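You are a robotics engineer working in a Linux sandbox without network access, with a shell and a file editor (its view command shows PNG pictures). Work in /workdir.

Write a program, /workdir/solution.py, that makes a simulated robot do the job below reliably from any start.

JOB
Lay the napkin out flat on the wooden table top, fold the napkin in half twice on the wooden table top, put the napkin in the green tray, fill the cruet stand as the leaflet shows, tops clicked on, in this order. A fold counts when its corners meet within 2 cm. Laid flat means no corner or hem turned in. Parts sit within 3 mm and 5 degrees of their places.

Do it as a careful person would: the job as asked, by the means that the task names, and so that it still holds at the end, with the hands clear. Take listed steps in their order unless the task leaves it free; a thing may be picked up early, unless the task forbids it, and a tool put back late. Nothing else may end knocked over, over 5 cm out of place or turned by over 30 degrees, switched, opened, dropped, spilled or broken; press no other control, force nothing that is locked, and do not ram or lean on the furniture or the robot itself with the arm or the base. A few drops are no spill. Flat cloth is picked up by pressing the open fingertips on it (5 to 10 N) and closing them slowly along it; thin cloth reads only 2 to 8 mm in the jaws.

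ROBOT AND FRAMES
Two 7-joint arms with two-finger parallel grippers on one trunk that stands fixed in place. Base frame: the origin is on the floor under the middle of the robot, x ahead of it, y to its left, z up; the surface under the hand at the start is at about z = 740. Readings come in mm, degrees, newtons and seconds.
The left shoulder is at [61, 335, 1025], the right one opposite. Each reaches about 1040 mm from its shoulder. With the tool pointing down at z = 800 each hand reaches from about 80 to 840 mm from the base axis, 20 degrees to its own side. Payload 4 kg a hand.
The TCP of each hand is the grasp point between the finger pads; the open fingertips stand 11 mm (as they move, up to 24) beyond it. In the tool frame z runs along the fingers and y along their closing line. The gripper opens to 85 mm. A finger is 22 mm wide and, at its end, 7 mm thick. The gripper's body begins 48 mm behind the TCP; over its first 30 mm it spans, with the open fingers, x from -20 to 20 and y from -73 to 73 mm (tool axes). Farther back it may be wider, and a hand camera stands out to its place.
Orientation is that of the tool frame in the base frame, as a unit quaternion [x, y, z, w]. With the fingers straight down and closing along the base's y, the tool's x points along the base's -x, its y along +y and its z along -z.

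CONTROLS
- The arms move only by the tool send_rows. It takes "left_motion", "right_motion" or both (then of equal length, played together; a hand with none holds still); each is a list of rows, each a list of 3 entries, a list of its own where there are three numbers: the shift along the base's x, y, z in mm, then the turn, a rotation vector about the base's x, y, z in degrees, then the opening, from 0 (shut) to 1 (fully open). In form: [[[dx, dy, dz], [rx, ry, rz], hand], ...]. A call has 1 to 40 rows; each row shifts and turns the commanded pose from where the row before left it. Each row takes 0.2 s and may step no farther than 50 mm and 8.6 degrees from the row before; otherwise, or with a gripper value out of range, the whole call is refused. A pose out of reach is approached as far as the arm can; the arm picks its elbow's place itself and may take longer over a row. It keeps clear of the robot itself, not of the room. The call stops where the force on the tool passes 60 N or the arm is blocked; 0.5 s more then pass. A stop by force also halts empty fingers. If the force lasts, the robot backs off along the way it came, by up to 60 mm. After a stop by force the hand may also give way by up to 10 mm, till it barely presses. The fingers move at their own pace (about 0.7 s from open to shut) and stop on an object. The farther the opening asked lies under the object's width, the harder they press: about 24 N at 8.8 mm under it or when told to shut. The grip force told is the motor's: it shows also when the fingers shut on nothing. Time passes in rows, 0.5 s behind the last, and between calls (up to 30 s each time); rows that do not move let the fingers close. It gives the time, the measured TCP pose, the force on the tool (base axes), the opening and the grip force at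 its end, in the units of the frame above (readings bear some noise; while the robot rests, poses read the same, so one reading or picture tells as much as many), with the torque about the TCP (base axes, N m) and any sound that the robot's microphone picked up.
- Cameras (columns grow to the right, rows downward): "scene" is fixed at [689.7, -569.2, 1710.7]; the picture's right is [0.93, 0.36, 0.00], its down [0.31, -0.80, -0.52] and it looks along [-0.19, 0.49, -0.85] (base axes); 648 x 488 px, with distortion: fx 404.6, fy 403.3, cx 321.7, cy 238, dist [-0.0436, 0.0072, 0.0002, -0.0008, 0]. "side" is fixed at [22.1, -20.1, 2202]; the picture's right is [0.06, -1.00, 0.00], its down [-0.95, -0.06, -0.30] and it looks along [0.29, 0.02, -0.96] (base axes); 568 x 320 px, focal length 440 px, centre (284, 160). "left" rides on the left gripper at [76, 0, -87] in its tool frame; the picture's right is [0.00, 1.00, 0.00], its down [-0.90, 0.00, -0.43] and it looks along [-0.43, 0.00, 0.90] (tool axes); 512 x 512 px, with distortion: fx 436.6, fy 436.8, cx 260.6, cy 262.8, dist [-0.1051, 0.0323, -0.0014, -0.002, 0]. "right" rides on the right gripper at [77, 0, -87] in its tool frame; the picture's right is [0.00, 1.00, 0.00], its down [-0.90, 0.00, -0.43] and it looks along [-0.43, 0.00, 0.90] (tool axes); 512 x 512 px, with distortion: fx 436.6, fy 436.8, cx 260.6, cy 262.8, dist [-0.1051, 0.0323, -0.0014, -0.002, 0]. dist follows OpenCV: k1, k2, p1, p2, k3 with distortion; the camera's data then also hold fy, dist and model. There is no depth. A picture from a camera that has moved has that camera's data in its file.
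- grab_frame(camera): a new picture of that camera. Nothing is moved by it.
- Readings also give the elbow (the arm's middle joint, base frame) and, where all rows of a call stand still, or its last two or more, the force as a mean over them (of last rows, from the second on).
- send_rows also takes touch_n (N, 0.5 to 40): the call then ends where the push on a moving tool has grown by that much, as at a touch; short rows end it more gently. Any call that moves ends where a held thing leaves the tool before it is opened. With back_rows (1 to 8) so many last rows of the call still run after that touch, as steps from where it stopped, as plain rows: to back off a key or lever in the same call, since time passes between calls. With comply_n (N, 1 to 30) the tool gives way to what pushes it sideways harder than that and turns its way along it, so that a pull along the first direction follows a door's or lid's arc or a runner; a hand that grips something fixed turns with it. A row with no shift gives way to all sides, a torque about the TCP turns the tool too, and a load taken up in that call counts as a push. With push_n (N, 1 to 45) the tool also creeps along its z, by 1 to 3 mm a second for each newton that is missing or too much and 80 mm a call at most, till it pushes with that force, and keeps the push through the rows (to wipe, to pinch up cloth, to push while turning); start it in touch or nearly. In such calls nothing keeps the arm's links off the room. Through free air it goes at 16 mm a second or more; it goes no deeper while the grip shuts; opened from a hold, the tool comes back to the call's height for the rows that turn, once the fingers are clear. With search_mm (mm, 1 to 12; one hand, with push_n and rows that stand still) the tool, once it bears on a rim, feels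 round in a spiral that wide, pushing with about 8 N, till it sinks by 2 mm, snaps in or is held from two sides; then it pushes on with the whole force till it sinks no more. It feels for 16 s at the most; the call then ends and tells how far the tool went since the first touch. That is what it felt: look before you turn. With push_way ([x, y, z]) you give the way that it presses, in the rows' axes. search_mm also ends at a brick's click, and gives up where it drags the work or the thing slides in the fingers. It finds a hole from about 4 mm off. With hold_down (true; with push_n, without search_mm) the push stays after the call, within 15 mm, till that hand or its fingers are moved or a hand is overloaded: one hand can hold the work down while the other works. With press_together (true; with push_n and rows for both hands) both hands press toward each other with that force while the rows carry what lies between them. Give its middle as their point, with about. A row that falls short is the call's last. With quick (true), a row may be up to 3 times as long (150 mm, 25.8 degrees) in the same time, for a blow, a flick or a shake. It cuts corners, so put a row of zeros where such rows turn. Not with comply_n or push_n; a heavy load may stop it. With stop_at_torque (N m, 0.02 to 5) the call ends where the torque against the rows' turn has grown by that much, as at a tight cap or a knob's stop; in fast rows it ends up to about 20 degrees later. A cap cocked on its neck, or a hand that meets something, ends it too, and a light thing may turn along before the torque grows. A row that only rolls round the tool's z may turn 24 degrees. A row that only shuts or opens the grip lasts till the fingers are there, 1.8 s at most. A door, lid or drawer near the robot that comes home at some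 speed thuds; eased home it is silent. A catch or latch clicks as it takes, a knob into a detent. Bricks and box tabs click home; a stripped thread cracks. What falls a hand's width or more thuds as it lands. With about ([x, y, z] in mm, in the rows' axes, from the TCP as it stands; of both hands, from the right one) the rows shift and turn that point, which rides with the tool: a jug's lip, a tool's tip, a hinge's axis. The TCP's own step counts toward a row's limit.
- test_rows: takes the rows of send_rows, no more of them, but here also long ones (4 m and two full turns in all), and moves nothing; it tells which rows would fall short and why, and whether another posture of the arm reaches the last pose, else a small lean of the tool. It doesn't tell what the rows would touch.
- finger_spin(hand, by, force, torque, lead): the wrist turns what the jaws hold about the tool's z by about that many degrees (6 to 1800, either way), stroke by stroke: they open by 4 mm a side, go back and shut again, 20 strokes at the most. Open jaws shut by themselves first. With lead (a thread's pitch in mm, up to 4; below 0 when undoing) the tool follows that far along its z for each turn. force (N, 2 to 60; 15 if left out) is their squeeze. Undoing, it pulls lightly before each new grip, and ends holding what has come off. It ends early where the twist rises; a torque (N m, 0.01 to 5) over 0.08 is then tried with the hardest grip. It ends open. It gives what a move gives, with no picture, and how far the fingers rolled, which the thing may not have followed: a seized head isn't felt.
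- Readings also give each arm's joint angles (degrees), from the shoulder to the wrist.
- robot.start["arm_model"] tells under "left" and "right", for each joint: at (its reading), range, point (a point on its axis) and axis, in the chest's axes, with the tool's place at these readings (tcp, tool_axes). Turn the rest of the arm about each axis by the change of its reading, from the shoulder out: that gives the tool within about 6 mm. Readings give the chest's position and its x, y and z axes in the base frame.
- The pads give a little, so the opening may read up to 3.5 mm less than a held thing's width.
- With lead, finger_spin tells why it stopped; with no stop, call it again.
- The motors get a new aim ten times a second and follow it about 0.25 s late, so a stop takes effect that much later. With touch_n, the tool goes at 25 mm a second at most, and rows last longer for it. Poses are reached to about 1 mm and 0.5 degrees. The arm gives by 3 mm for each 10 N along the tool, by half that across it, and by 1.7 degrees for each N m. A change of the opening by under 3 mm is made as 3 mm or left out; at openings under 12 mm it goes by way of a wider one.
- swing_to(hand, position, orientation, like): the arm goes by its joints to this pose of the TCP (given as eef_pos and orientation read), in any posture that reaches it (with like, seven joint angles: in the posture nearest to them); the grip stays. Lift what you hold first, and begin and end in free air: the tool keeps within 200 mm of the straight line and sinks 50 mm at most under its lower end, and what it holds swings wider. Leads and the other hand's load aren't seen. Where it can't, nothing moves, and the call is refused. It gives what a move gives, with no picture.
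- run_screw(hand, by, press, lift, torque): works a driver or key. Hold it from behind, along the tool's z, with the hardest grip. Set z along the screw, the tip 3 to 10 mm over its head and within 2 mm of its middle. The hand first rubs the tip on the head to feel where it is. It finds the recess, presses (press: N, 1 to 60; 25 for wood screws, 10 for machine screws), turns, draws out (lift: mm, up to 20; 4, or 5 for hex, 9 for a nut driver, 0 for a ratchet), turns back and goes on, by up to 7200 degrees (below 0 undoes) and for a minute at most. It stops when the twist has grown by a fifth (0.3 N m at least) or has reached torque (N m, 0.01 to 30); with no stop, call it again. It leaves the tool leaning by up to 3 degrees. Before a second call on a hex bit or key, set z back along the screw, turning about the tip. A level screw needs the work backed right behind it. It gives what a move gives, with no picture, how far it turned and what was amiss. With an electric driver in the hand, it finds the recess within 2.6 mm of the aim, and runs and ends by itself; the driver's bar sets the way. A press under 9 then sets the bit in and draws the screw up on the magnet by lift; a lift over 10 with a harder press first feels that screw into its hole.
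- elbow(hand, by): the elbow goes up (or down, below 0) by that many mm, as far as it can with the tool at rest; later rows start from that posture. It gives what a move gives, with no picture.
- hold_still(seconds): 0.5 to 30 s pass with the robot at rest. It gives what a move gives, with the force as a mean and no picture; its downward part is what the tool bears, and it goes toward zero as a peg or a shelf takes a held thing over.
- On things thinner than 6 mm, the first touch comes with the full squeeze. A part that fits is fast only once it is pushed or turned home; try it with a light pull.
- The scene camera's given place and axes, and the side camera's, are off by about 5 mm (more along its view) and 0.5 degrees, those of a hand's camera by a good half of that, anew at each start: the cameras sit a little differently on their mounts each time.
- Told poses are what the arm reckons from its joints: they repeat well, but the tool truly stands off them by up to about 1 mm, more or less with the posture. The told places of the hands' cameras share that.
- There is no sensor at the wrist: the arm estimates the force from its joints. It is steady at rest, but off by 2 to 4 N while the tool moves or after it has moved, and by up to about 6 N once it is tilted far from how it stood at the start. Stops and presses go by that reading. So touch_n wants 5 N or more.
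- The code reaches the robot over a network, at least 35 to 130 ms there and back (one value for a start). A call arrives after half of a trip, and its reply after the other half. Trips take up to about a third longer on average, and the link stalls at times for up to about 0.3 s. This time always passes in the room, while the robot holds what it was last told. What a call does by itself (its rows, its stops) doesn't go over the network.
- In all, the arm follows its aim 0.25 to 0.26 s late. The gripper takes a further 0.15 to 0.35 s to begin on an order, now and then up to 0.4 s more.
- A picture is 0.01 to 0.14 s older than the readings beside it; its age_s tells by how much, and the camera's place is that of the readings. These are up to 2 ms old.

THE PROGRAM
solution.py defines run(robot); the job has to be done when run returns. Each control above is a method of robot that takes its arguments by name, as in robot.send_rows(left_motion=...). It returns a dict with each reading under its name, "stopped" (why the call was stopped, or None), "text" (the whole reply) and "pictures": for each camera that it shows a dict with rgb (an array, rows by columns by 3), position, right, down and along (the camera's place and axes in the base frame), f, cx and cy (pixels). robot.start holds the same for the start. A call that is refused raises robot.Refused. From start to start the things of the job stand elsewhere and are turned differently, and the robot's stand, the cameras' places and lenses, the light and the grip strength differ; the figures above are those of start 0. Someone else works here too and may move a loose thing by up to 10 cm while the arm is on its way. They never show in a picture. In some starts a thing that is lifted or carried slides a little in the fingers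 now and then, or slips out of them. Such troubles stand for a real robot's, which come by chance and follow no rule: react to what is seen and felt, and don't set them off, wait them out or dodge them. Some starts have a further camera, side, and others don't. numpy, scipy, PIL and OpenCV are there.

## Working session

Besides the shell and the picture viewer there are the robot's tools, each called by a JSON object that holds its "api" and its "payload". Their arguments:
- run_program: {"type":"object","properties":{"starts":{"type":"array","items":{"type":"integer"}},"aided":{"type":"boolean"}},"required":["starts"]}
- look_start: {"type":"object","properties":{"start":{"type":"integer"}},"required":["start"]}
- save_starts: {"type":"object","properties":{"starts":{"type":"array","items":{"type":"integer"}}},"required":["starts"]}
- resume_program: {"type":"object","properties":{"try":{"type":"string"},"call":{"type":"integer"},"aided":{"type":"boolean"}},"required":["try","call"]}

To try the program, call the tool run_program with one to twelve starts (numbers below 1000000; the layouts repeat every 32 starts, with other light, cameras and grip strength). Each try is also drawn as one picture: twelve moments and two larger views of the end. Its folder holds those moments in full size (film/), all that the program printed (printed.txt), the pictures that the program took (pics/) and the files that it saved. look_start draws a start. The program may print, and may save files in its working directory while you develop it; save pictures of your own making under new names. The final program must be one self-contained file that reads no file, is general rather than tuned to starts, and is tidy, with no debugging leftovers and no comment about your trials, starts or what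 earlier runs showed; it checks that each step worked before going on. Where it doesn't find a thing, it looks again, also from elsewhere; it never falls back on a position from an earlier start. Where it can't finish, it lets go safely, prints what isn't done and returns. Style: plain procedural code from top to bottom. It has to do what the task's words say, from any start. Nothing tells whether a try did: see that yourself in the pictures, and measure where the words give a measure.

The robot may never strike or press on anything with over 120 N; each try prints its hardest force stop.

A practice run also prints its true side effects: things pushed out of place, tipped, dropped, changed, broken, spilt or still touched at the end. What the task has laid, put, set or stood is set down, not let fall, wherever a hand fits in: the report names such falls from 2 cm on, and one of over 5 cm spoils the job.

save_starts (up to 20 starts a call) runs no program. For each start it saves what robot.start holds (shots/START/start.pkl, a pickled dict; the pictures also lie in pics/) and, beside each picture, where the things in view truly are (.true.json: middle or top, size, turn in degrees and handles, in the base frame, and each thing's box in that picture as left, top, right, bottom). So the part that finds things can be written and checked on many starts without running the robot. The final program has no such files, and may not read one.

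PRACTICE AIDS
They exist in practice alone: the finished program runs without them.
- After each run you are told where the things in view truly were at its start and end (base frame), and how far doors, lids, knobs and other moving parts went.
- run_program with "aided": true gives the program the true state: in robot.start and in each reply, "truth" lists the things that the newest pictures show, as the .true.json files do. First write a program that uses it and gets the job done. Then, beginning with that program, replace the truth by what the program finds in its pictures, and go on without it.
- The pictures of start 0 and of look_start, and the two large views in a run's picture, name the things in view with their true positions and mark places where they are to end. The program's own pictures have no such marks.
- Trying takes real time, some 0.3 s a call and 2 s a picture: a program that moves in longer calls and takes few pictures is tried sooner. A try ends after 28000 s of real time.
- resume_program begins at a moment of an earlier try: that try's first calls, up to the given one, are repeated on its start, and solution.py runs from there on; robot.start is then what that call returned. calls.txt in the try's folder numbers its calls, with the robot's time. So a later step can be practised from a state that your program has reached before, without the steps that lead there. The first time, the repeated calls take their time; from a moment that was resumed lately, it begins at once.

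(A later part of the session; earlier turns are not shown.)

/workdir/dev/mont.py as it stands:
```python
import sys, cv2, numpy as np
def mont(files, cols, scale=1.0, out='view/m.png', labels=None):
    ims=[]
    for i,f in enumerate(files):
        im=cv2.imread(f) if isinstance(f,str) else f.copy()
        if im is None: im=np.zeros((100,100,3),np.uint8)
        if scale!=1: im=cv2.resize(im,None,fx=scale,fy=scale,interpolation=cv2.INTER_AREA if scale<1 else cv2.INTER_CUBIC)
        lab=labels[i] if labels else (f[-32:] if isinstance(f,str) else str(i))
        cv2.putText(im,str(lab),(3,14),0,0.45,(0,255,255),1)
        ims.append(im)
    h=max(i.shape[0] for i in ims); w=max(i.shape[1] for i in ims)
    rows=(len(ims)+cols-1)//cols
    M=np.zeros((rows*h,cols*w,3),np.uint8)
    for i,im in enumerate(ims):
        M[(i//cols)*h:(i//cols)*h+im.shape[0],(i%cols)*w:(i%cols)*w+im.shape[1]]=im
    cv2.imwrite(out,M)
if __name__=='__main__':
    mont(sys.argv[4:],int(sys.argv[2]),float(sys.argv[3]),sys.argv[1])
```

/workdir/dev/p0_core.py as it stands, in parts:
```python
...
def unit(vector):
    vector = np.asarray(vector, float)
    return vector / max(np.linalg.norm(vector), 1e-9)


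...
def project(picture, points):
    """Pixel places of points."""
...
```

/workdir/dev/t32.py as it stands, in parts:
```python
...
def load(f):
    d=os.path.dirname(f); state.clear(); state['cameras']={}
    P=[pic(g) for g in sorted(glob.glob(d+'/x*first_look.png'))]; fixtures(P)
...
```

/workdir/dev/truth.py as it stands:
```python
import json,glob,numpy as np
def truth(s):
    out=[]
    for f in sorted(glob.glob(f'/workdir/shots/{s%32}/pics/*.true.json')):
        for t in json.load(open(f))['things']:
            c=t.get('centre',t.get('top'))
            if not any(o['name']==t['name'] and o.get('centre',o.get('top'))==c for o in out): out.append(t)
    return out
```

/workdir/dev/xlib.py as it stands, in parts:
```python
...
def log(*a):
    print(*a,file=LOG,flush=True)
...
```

View /workdir/view/a.png

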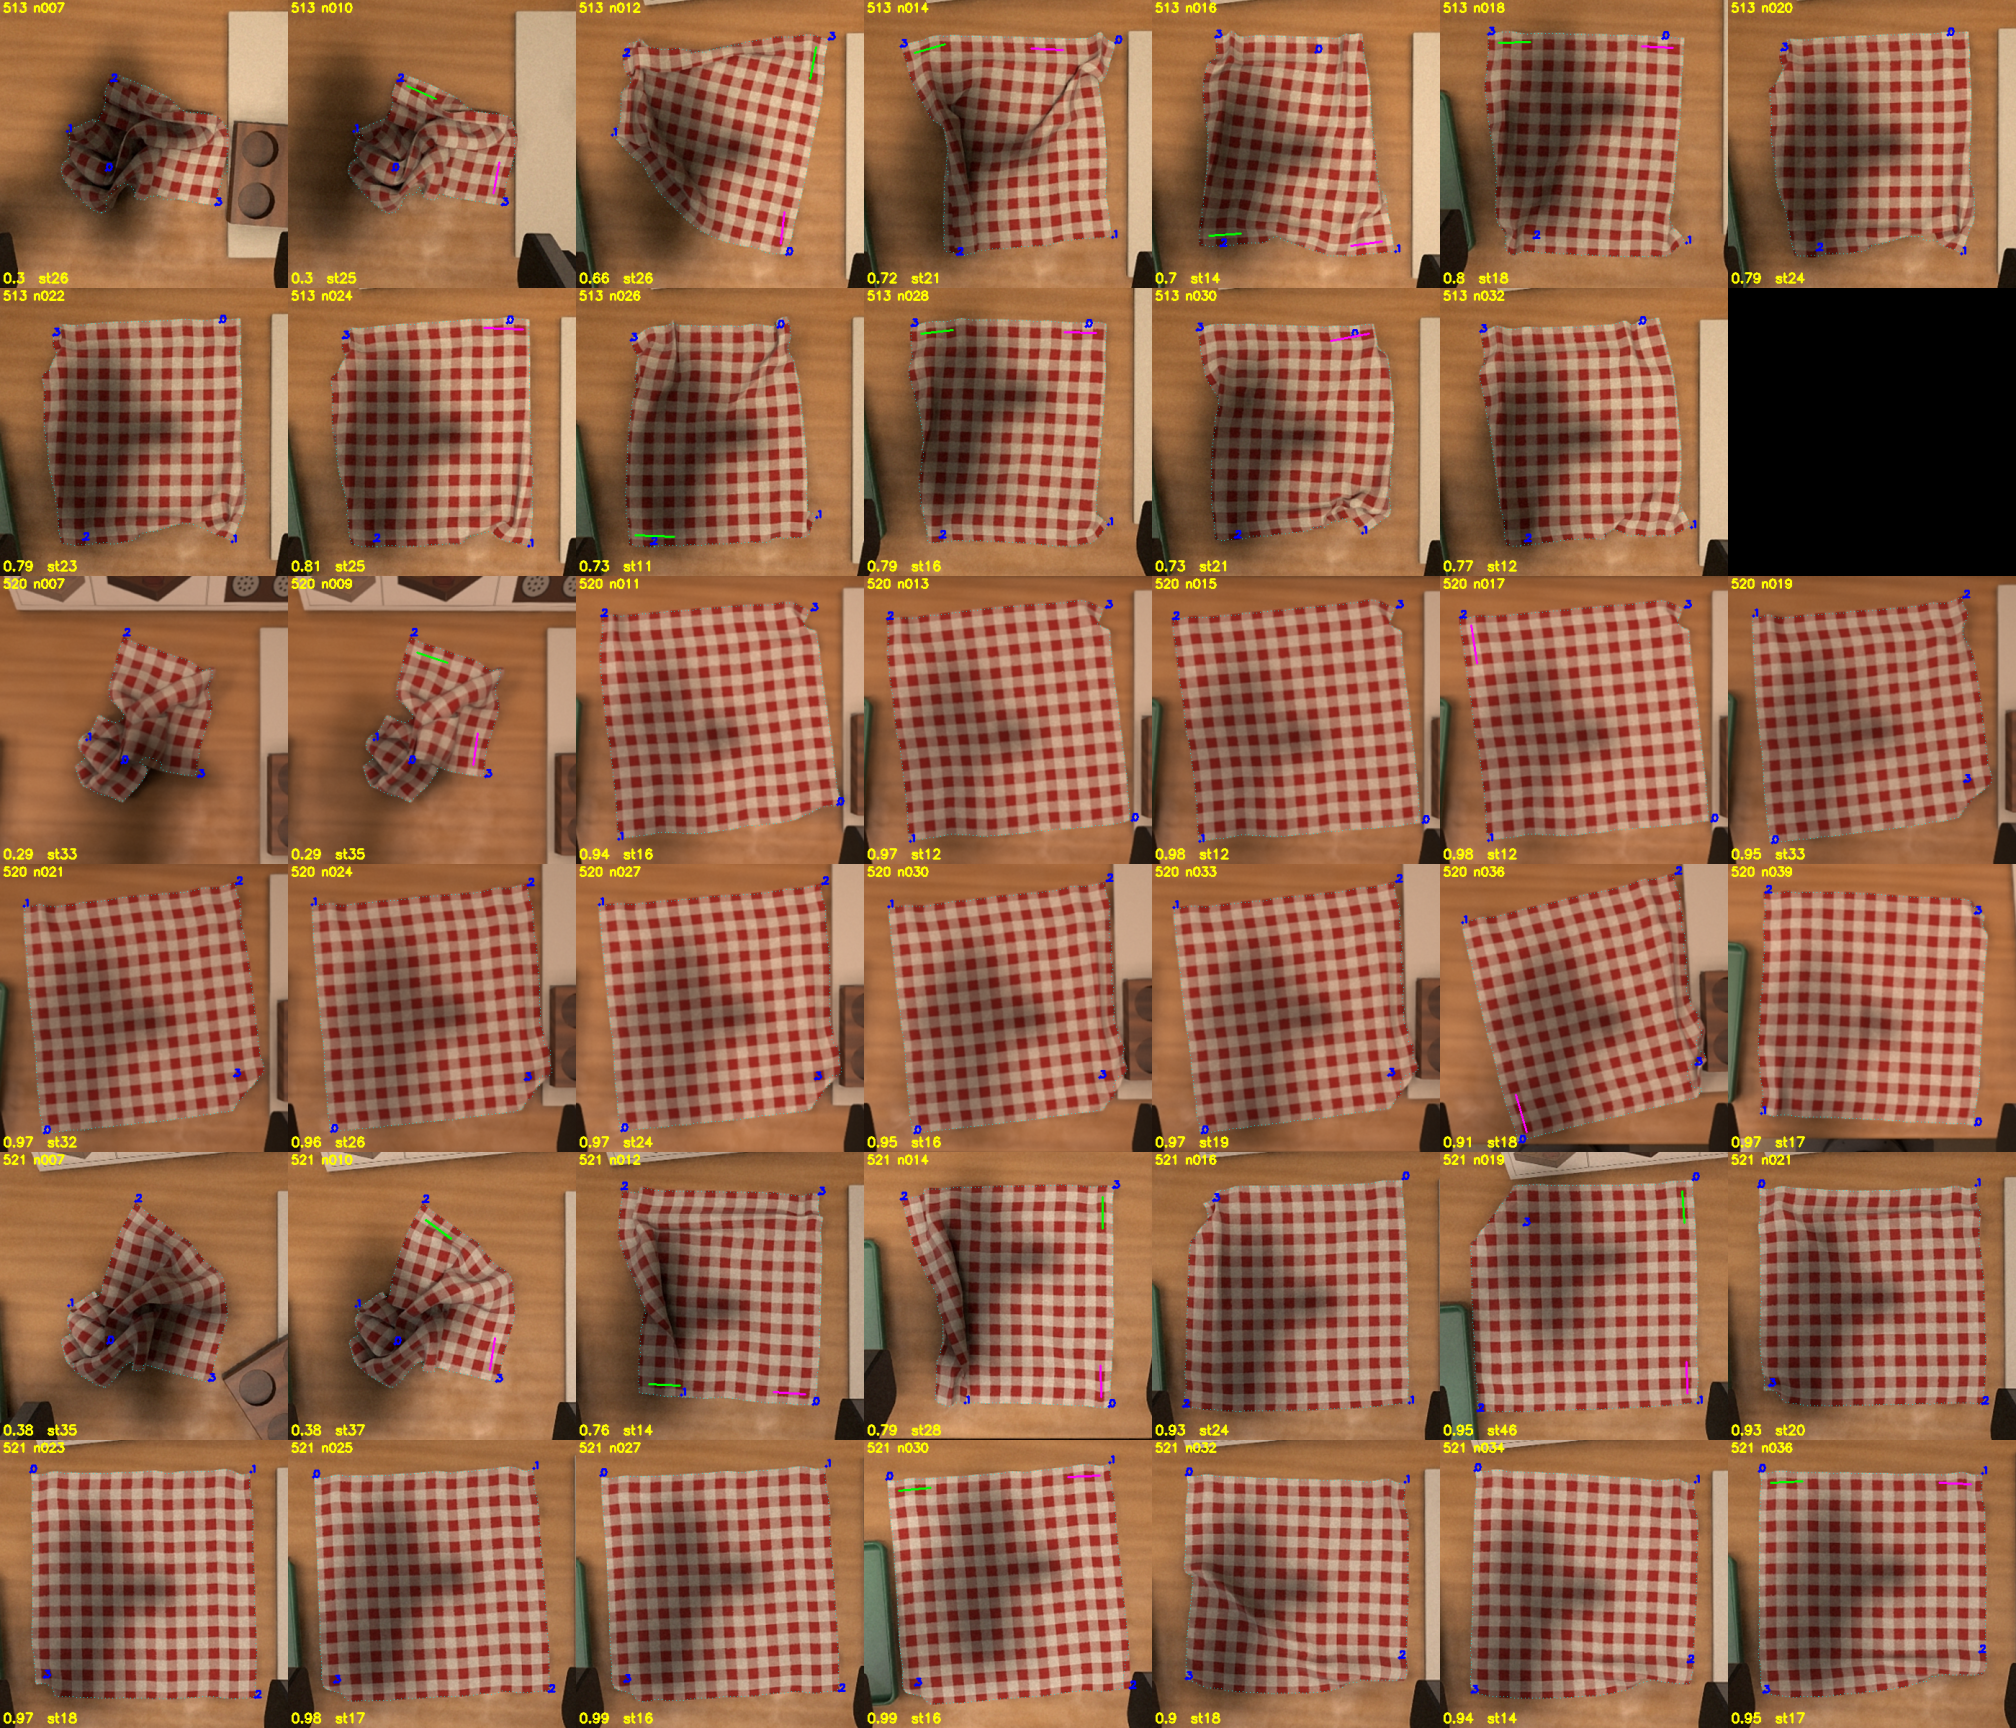

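```bash
cd /workdir; cat > dev/t34.py <<'E'
import sys,glob,re,cv2,numpy as np
from mont import mont
ims=[];L=[]
for run in sys.argv[1:]:
  for d in sorted(glob.glob(f'/workdir/runs/{run}_*')):
    T=open(d+'/log.txt').read().split('\n'); i=[k for k,l in enumerate(T) if l.startswith('spread')][0]
    see=[l for l in T[:i] if 'SEE' in l][-1]; holds=[l for l in T[:i] if 'holds' in l][-1]; nxt=[l for l in T[i:] if 'SEE' in l][0]
    p=[l for l in T[i:] if l.startswith('  pinch')][0]; laid=[l for l in T[i:] if l.startswith('  laid')][0]
    print(d[-3:],re.search(r'z \[.*?\]',see)[0],holds[8:].replace('np.float64',''),re.findall(r'o[\d.]+',p),re.search(r'span \d+',laid)[0],'->',nxt.split()[2])
    a,b=see.split()[1],nxt.split()[1]
    ims+=[cv2.imread(d+'/'+a)[40:360,40:360],cv2.imread(d+'/h'+a[1:])[40:360,40:360],cv2.resize(cv2.imread(d+'/'+b),(320,320))]; L+=[d[-3:],'','']
mont(ims,9,0.7,'/workdir/view/a.png',L)
E
cd dev; python3 t34.py 071 081
```

```text
480 z [1. 1. 1. 2.] CC span 204 way 1 angle 40 final True worth [(1.0), (1.05)] ['o2.0', 'o2.0'] span 207 -> 0.93
482 z [ 1. 48.  1.  1.] Ca span 157 way 1 angle 16 final False worth [(0.97), (0.3)] ['o2.1', 'o2.4'] span 172 -> 0.84
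484 z [ 1.  9. 12.  1.] CC span 151 way 1 angle 37 final False worth [(0.63), (1.05)] ['o2.0', 'o2.0'] span 220 -> 0.66
485 z [1. 1. 1. 1.] Ca span 148 way 1 angle 28 final False worth [(1.0), (0.54)] ['o2.0', 'o2.0'] span 158 -> 0.85
487 z [1. 4. 1. 1.] CC span 171 way 1 angle 41 final True worth [(0.17), (1.05)] ['o2.1', 'o2.1'] span 237 -> 0.92
492 z [ 1. 10.  1.  1.] CC span 150 way 1 angle 19 final True worth [(0.91), (0.55)] ['o2.0', 'o2.0'] span 189 -> 0.95
494 z [0. 8. 1. 1.] CC span 177 way 1 angle 13 final True worth [(1.0), (1.05)] ['o2.0', 'o2.0'] span 221 -> 0.97
496 z [ 1.  7.  1. 13.] CC span 195 way 1 angle 45 final True worth [(0.92), (0.91)] ['o2.1', 'o2.1'] span 222 -> 0.96
497 z [ 1. 10.  1.  1.] CC span 159 way 1 angle 33 final True worth [(0.37), (1.05)] ['o2.0', 'o2.0'] span 206 -> 0.96
498 z [1. 1. 1. 9.] CC span 208 way -1 angle 28 final True worth [(1.03), (0.23)] ['o2.0', 'o2.3'] span 239 -> 0.49
504 z [1. 6. 1. 4.] CC span 166 way 1 angle 27 final True worth [(1.0), (1.04)] ['o2.0', 'o2.0'] span 222 -> 0.94
507 z [1. 8. 3. 5.] CC span 137 way 1 angle 42 final False worth [(0.45), (1.05)] ['o2.5', 'o2.1'] span 206 -> 0.8
512 z [1. 1. 1. 1.] CC span 204 way 1 angle 40 final True worth [(1.05), (1.05)] ['o2.0', 'o2.0'] span 206 -> 0.95
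513 z [ 0.  9. 18.  1.] CC span 157 way 1 angle 41 final False worth [(0.62), (1.05)] ['o3.1', 'o2.0'] span 222 -> 0.66
515 z [0. 1. 2. 1.] CC span 185 way 1 angle 28 final True worth [(0.82), (1.05)] ['o1.9', 'o1.9'] span 222 -> 0.93
518 z [1. 8. 1. 1.] CC span 172 way 1 angle 17 final True worth [(0.98), (1.05)] ['o2.0', 'o2.0'] span 207 -> 0.94
520 z [ 1. 18.  1.  1.] CC span 141 way 1 angle 26 final True worth [(0.99), (1.05)] ['o1.9', 'o1.9'] span 222 -> 0.94
521 z [1. 5. 1. 1.] CC span 189 way 1 angle 23 final True worth [(0.84), (1.05)] ['o1.8', 'o2.1'] span 207 -> 0.76
523 z [0. 3. 1. 1.] CC span 186 way 1 angle 7 final True worth [(0.76), (1.05)] ['o2.0', 'o2.0'] span 205 -> 0.95
525 z [1. 1. 1. 1.] CC span 155 way 1 angle 13 final True worth [(0.62), (1.05)] ['o1.9', 'o1.9'] span 221 -> 0.86
527 z [1. 1. 1. 1.] CC span 172 way 1 angle 17 final True worth [(0.62), (1.05)] ['o2.1', 'o2.1'] span 177 -> 0.78
529 z [ 1. 10.  1.  1.] CC span 160 way 1 angle 33 final True worth [(0.39), (1.05)] ['o2.0', 'o2.0'] span 206 -> 0.87
533 z [ 1. 29.  1.  1.] CC span 160 way 1 angle 22 final True worth [(0.99), (1.05)] ['o1.9', 'o1.9'] span 205 -> 0.95
535 z [ 1.  2.  1. 10.] CC span 196 way 1 angle 29 final True worth [(0.98), (0.83)] ['o2.0', 'o2.0'] span 205 -> 0.9
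```

View /workdir/view/a.png

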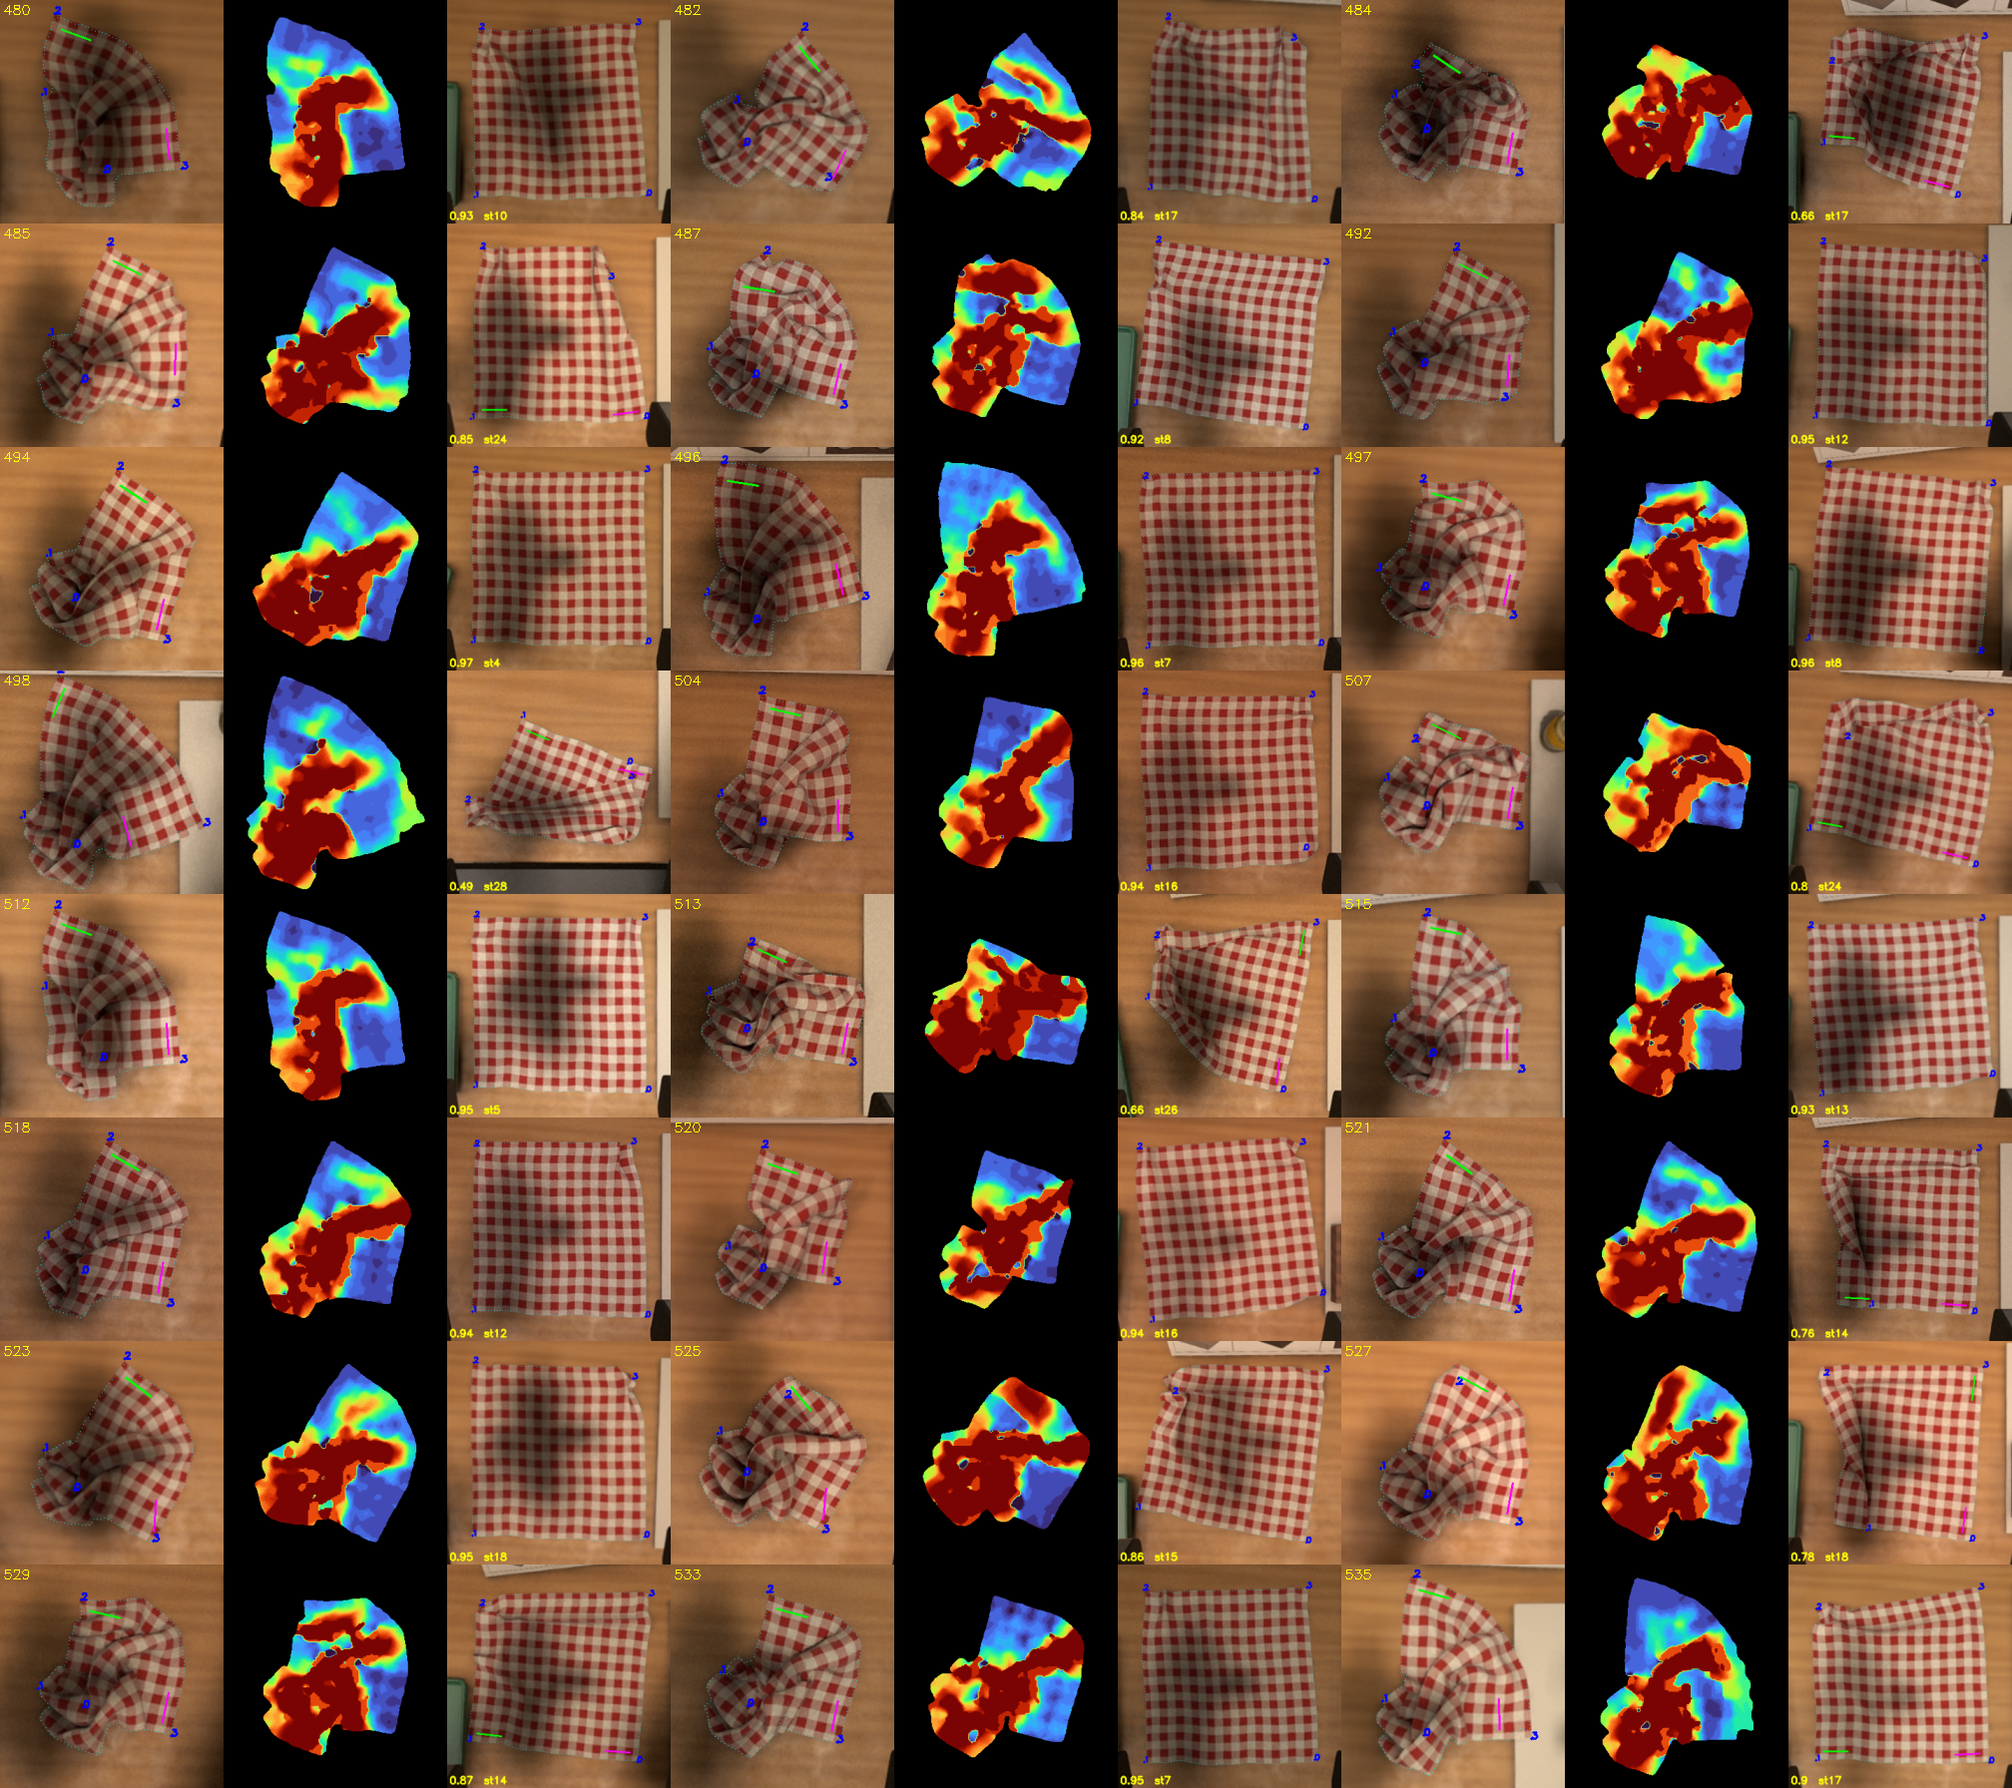

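```bash
cd /workdir; cat > dev/t35.py <<'E'
from v import *
import re,os
ims=[];L=[]
def plan(f,mid,half=60,res=0.55):
    c=json.load(open(f)); p={k:np.array(v) if isinstance(v,list) and k!='truth' else v for k,v in c.items()}; rgb=cv2.imread(f[:-4]+'png')
    o=np.arange(-half,half,res); P=np.stack(np.meshgrid(mid[0]-o,mid[1]-o,[742],indexing='ij'),-1)[:,:,0]
    im=cv2.remap(rgb,project(p,P).astype(np.float32),None,cv2.INTER_CUBIC); im=np.clip(im*(130/np.median(im[...,2]))**.7,0,255).astype(np.uint8)
    for q in corners(f): cv2.circle(im,(int((mid[1]-q[1]+half)/res),int((mid[0]-q[0]+half)/res)),3,(255,0,0),-1)
    return im
def corners(f): return np.array([t for t in json.load(open(f))['truth'] if t['name']=='napkin'][0]['own_corners'])
if __name__=='__main__':
 for run in sys.argv[1:]:
  for d in sorted(glob.glob(f'/workdir/runs/{run}_*')):
    T=open(d+'/log.txt').read().split('\n')
    for i,l in enumerate(T):
        if not l.startswith('turn_out'): continue
        j=i+1; 
        while j<len(T) and T[j].startswith('    '): j+=1
        touch=[x for x in T[i:j] if "'touch_n': 10" in x]
        if not touch: continue
        a=[x for x in T[:i] if 'SEE' in x][-1].split()[1]; b=[x for x in T[i:] if 'SEE' in x]
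        if not b: continue
        b=b[0].split()[1]; fa,fb=(glob.glob(f'{d}/x{n[1:4]}_*.json')[0] for n in (a,b))
        for t in touch:
            xy=np.array(re.search(r'[lr]\[(.*?)\]',t)[1].split(),float); C=corners(fa); k=np.argmin(np.linalg.norm(C[:,:2]-xy[:2],axis=1)); m=C[k,:2]+unit(C[:,:2].mean(0)-C[k,:2])*5
            ims+=[plan(fa,m),plan(fb,m)]; L+=[f'{d[-3:]} {a[:4]} c{k}',f'after z{corners(fb)[k,2]-740:.0f}']
 mont(ims,8,1,'/workdir/view/a.png',L); print(len(ims))
E
cd dev; python3 t35.py 071 081
```

```text
56
```

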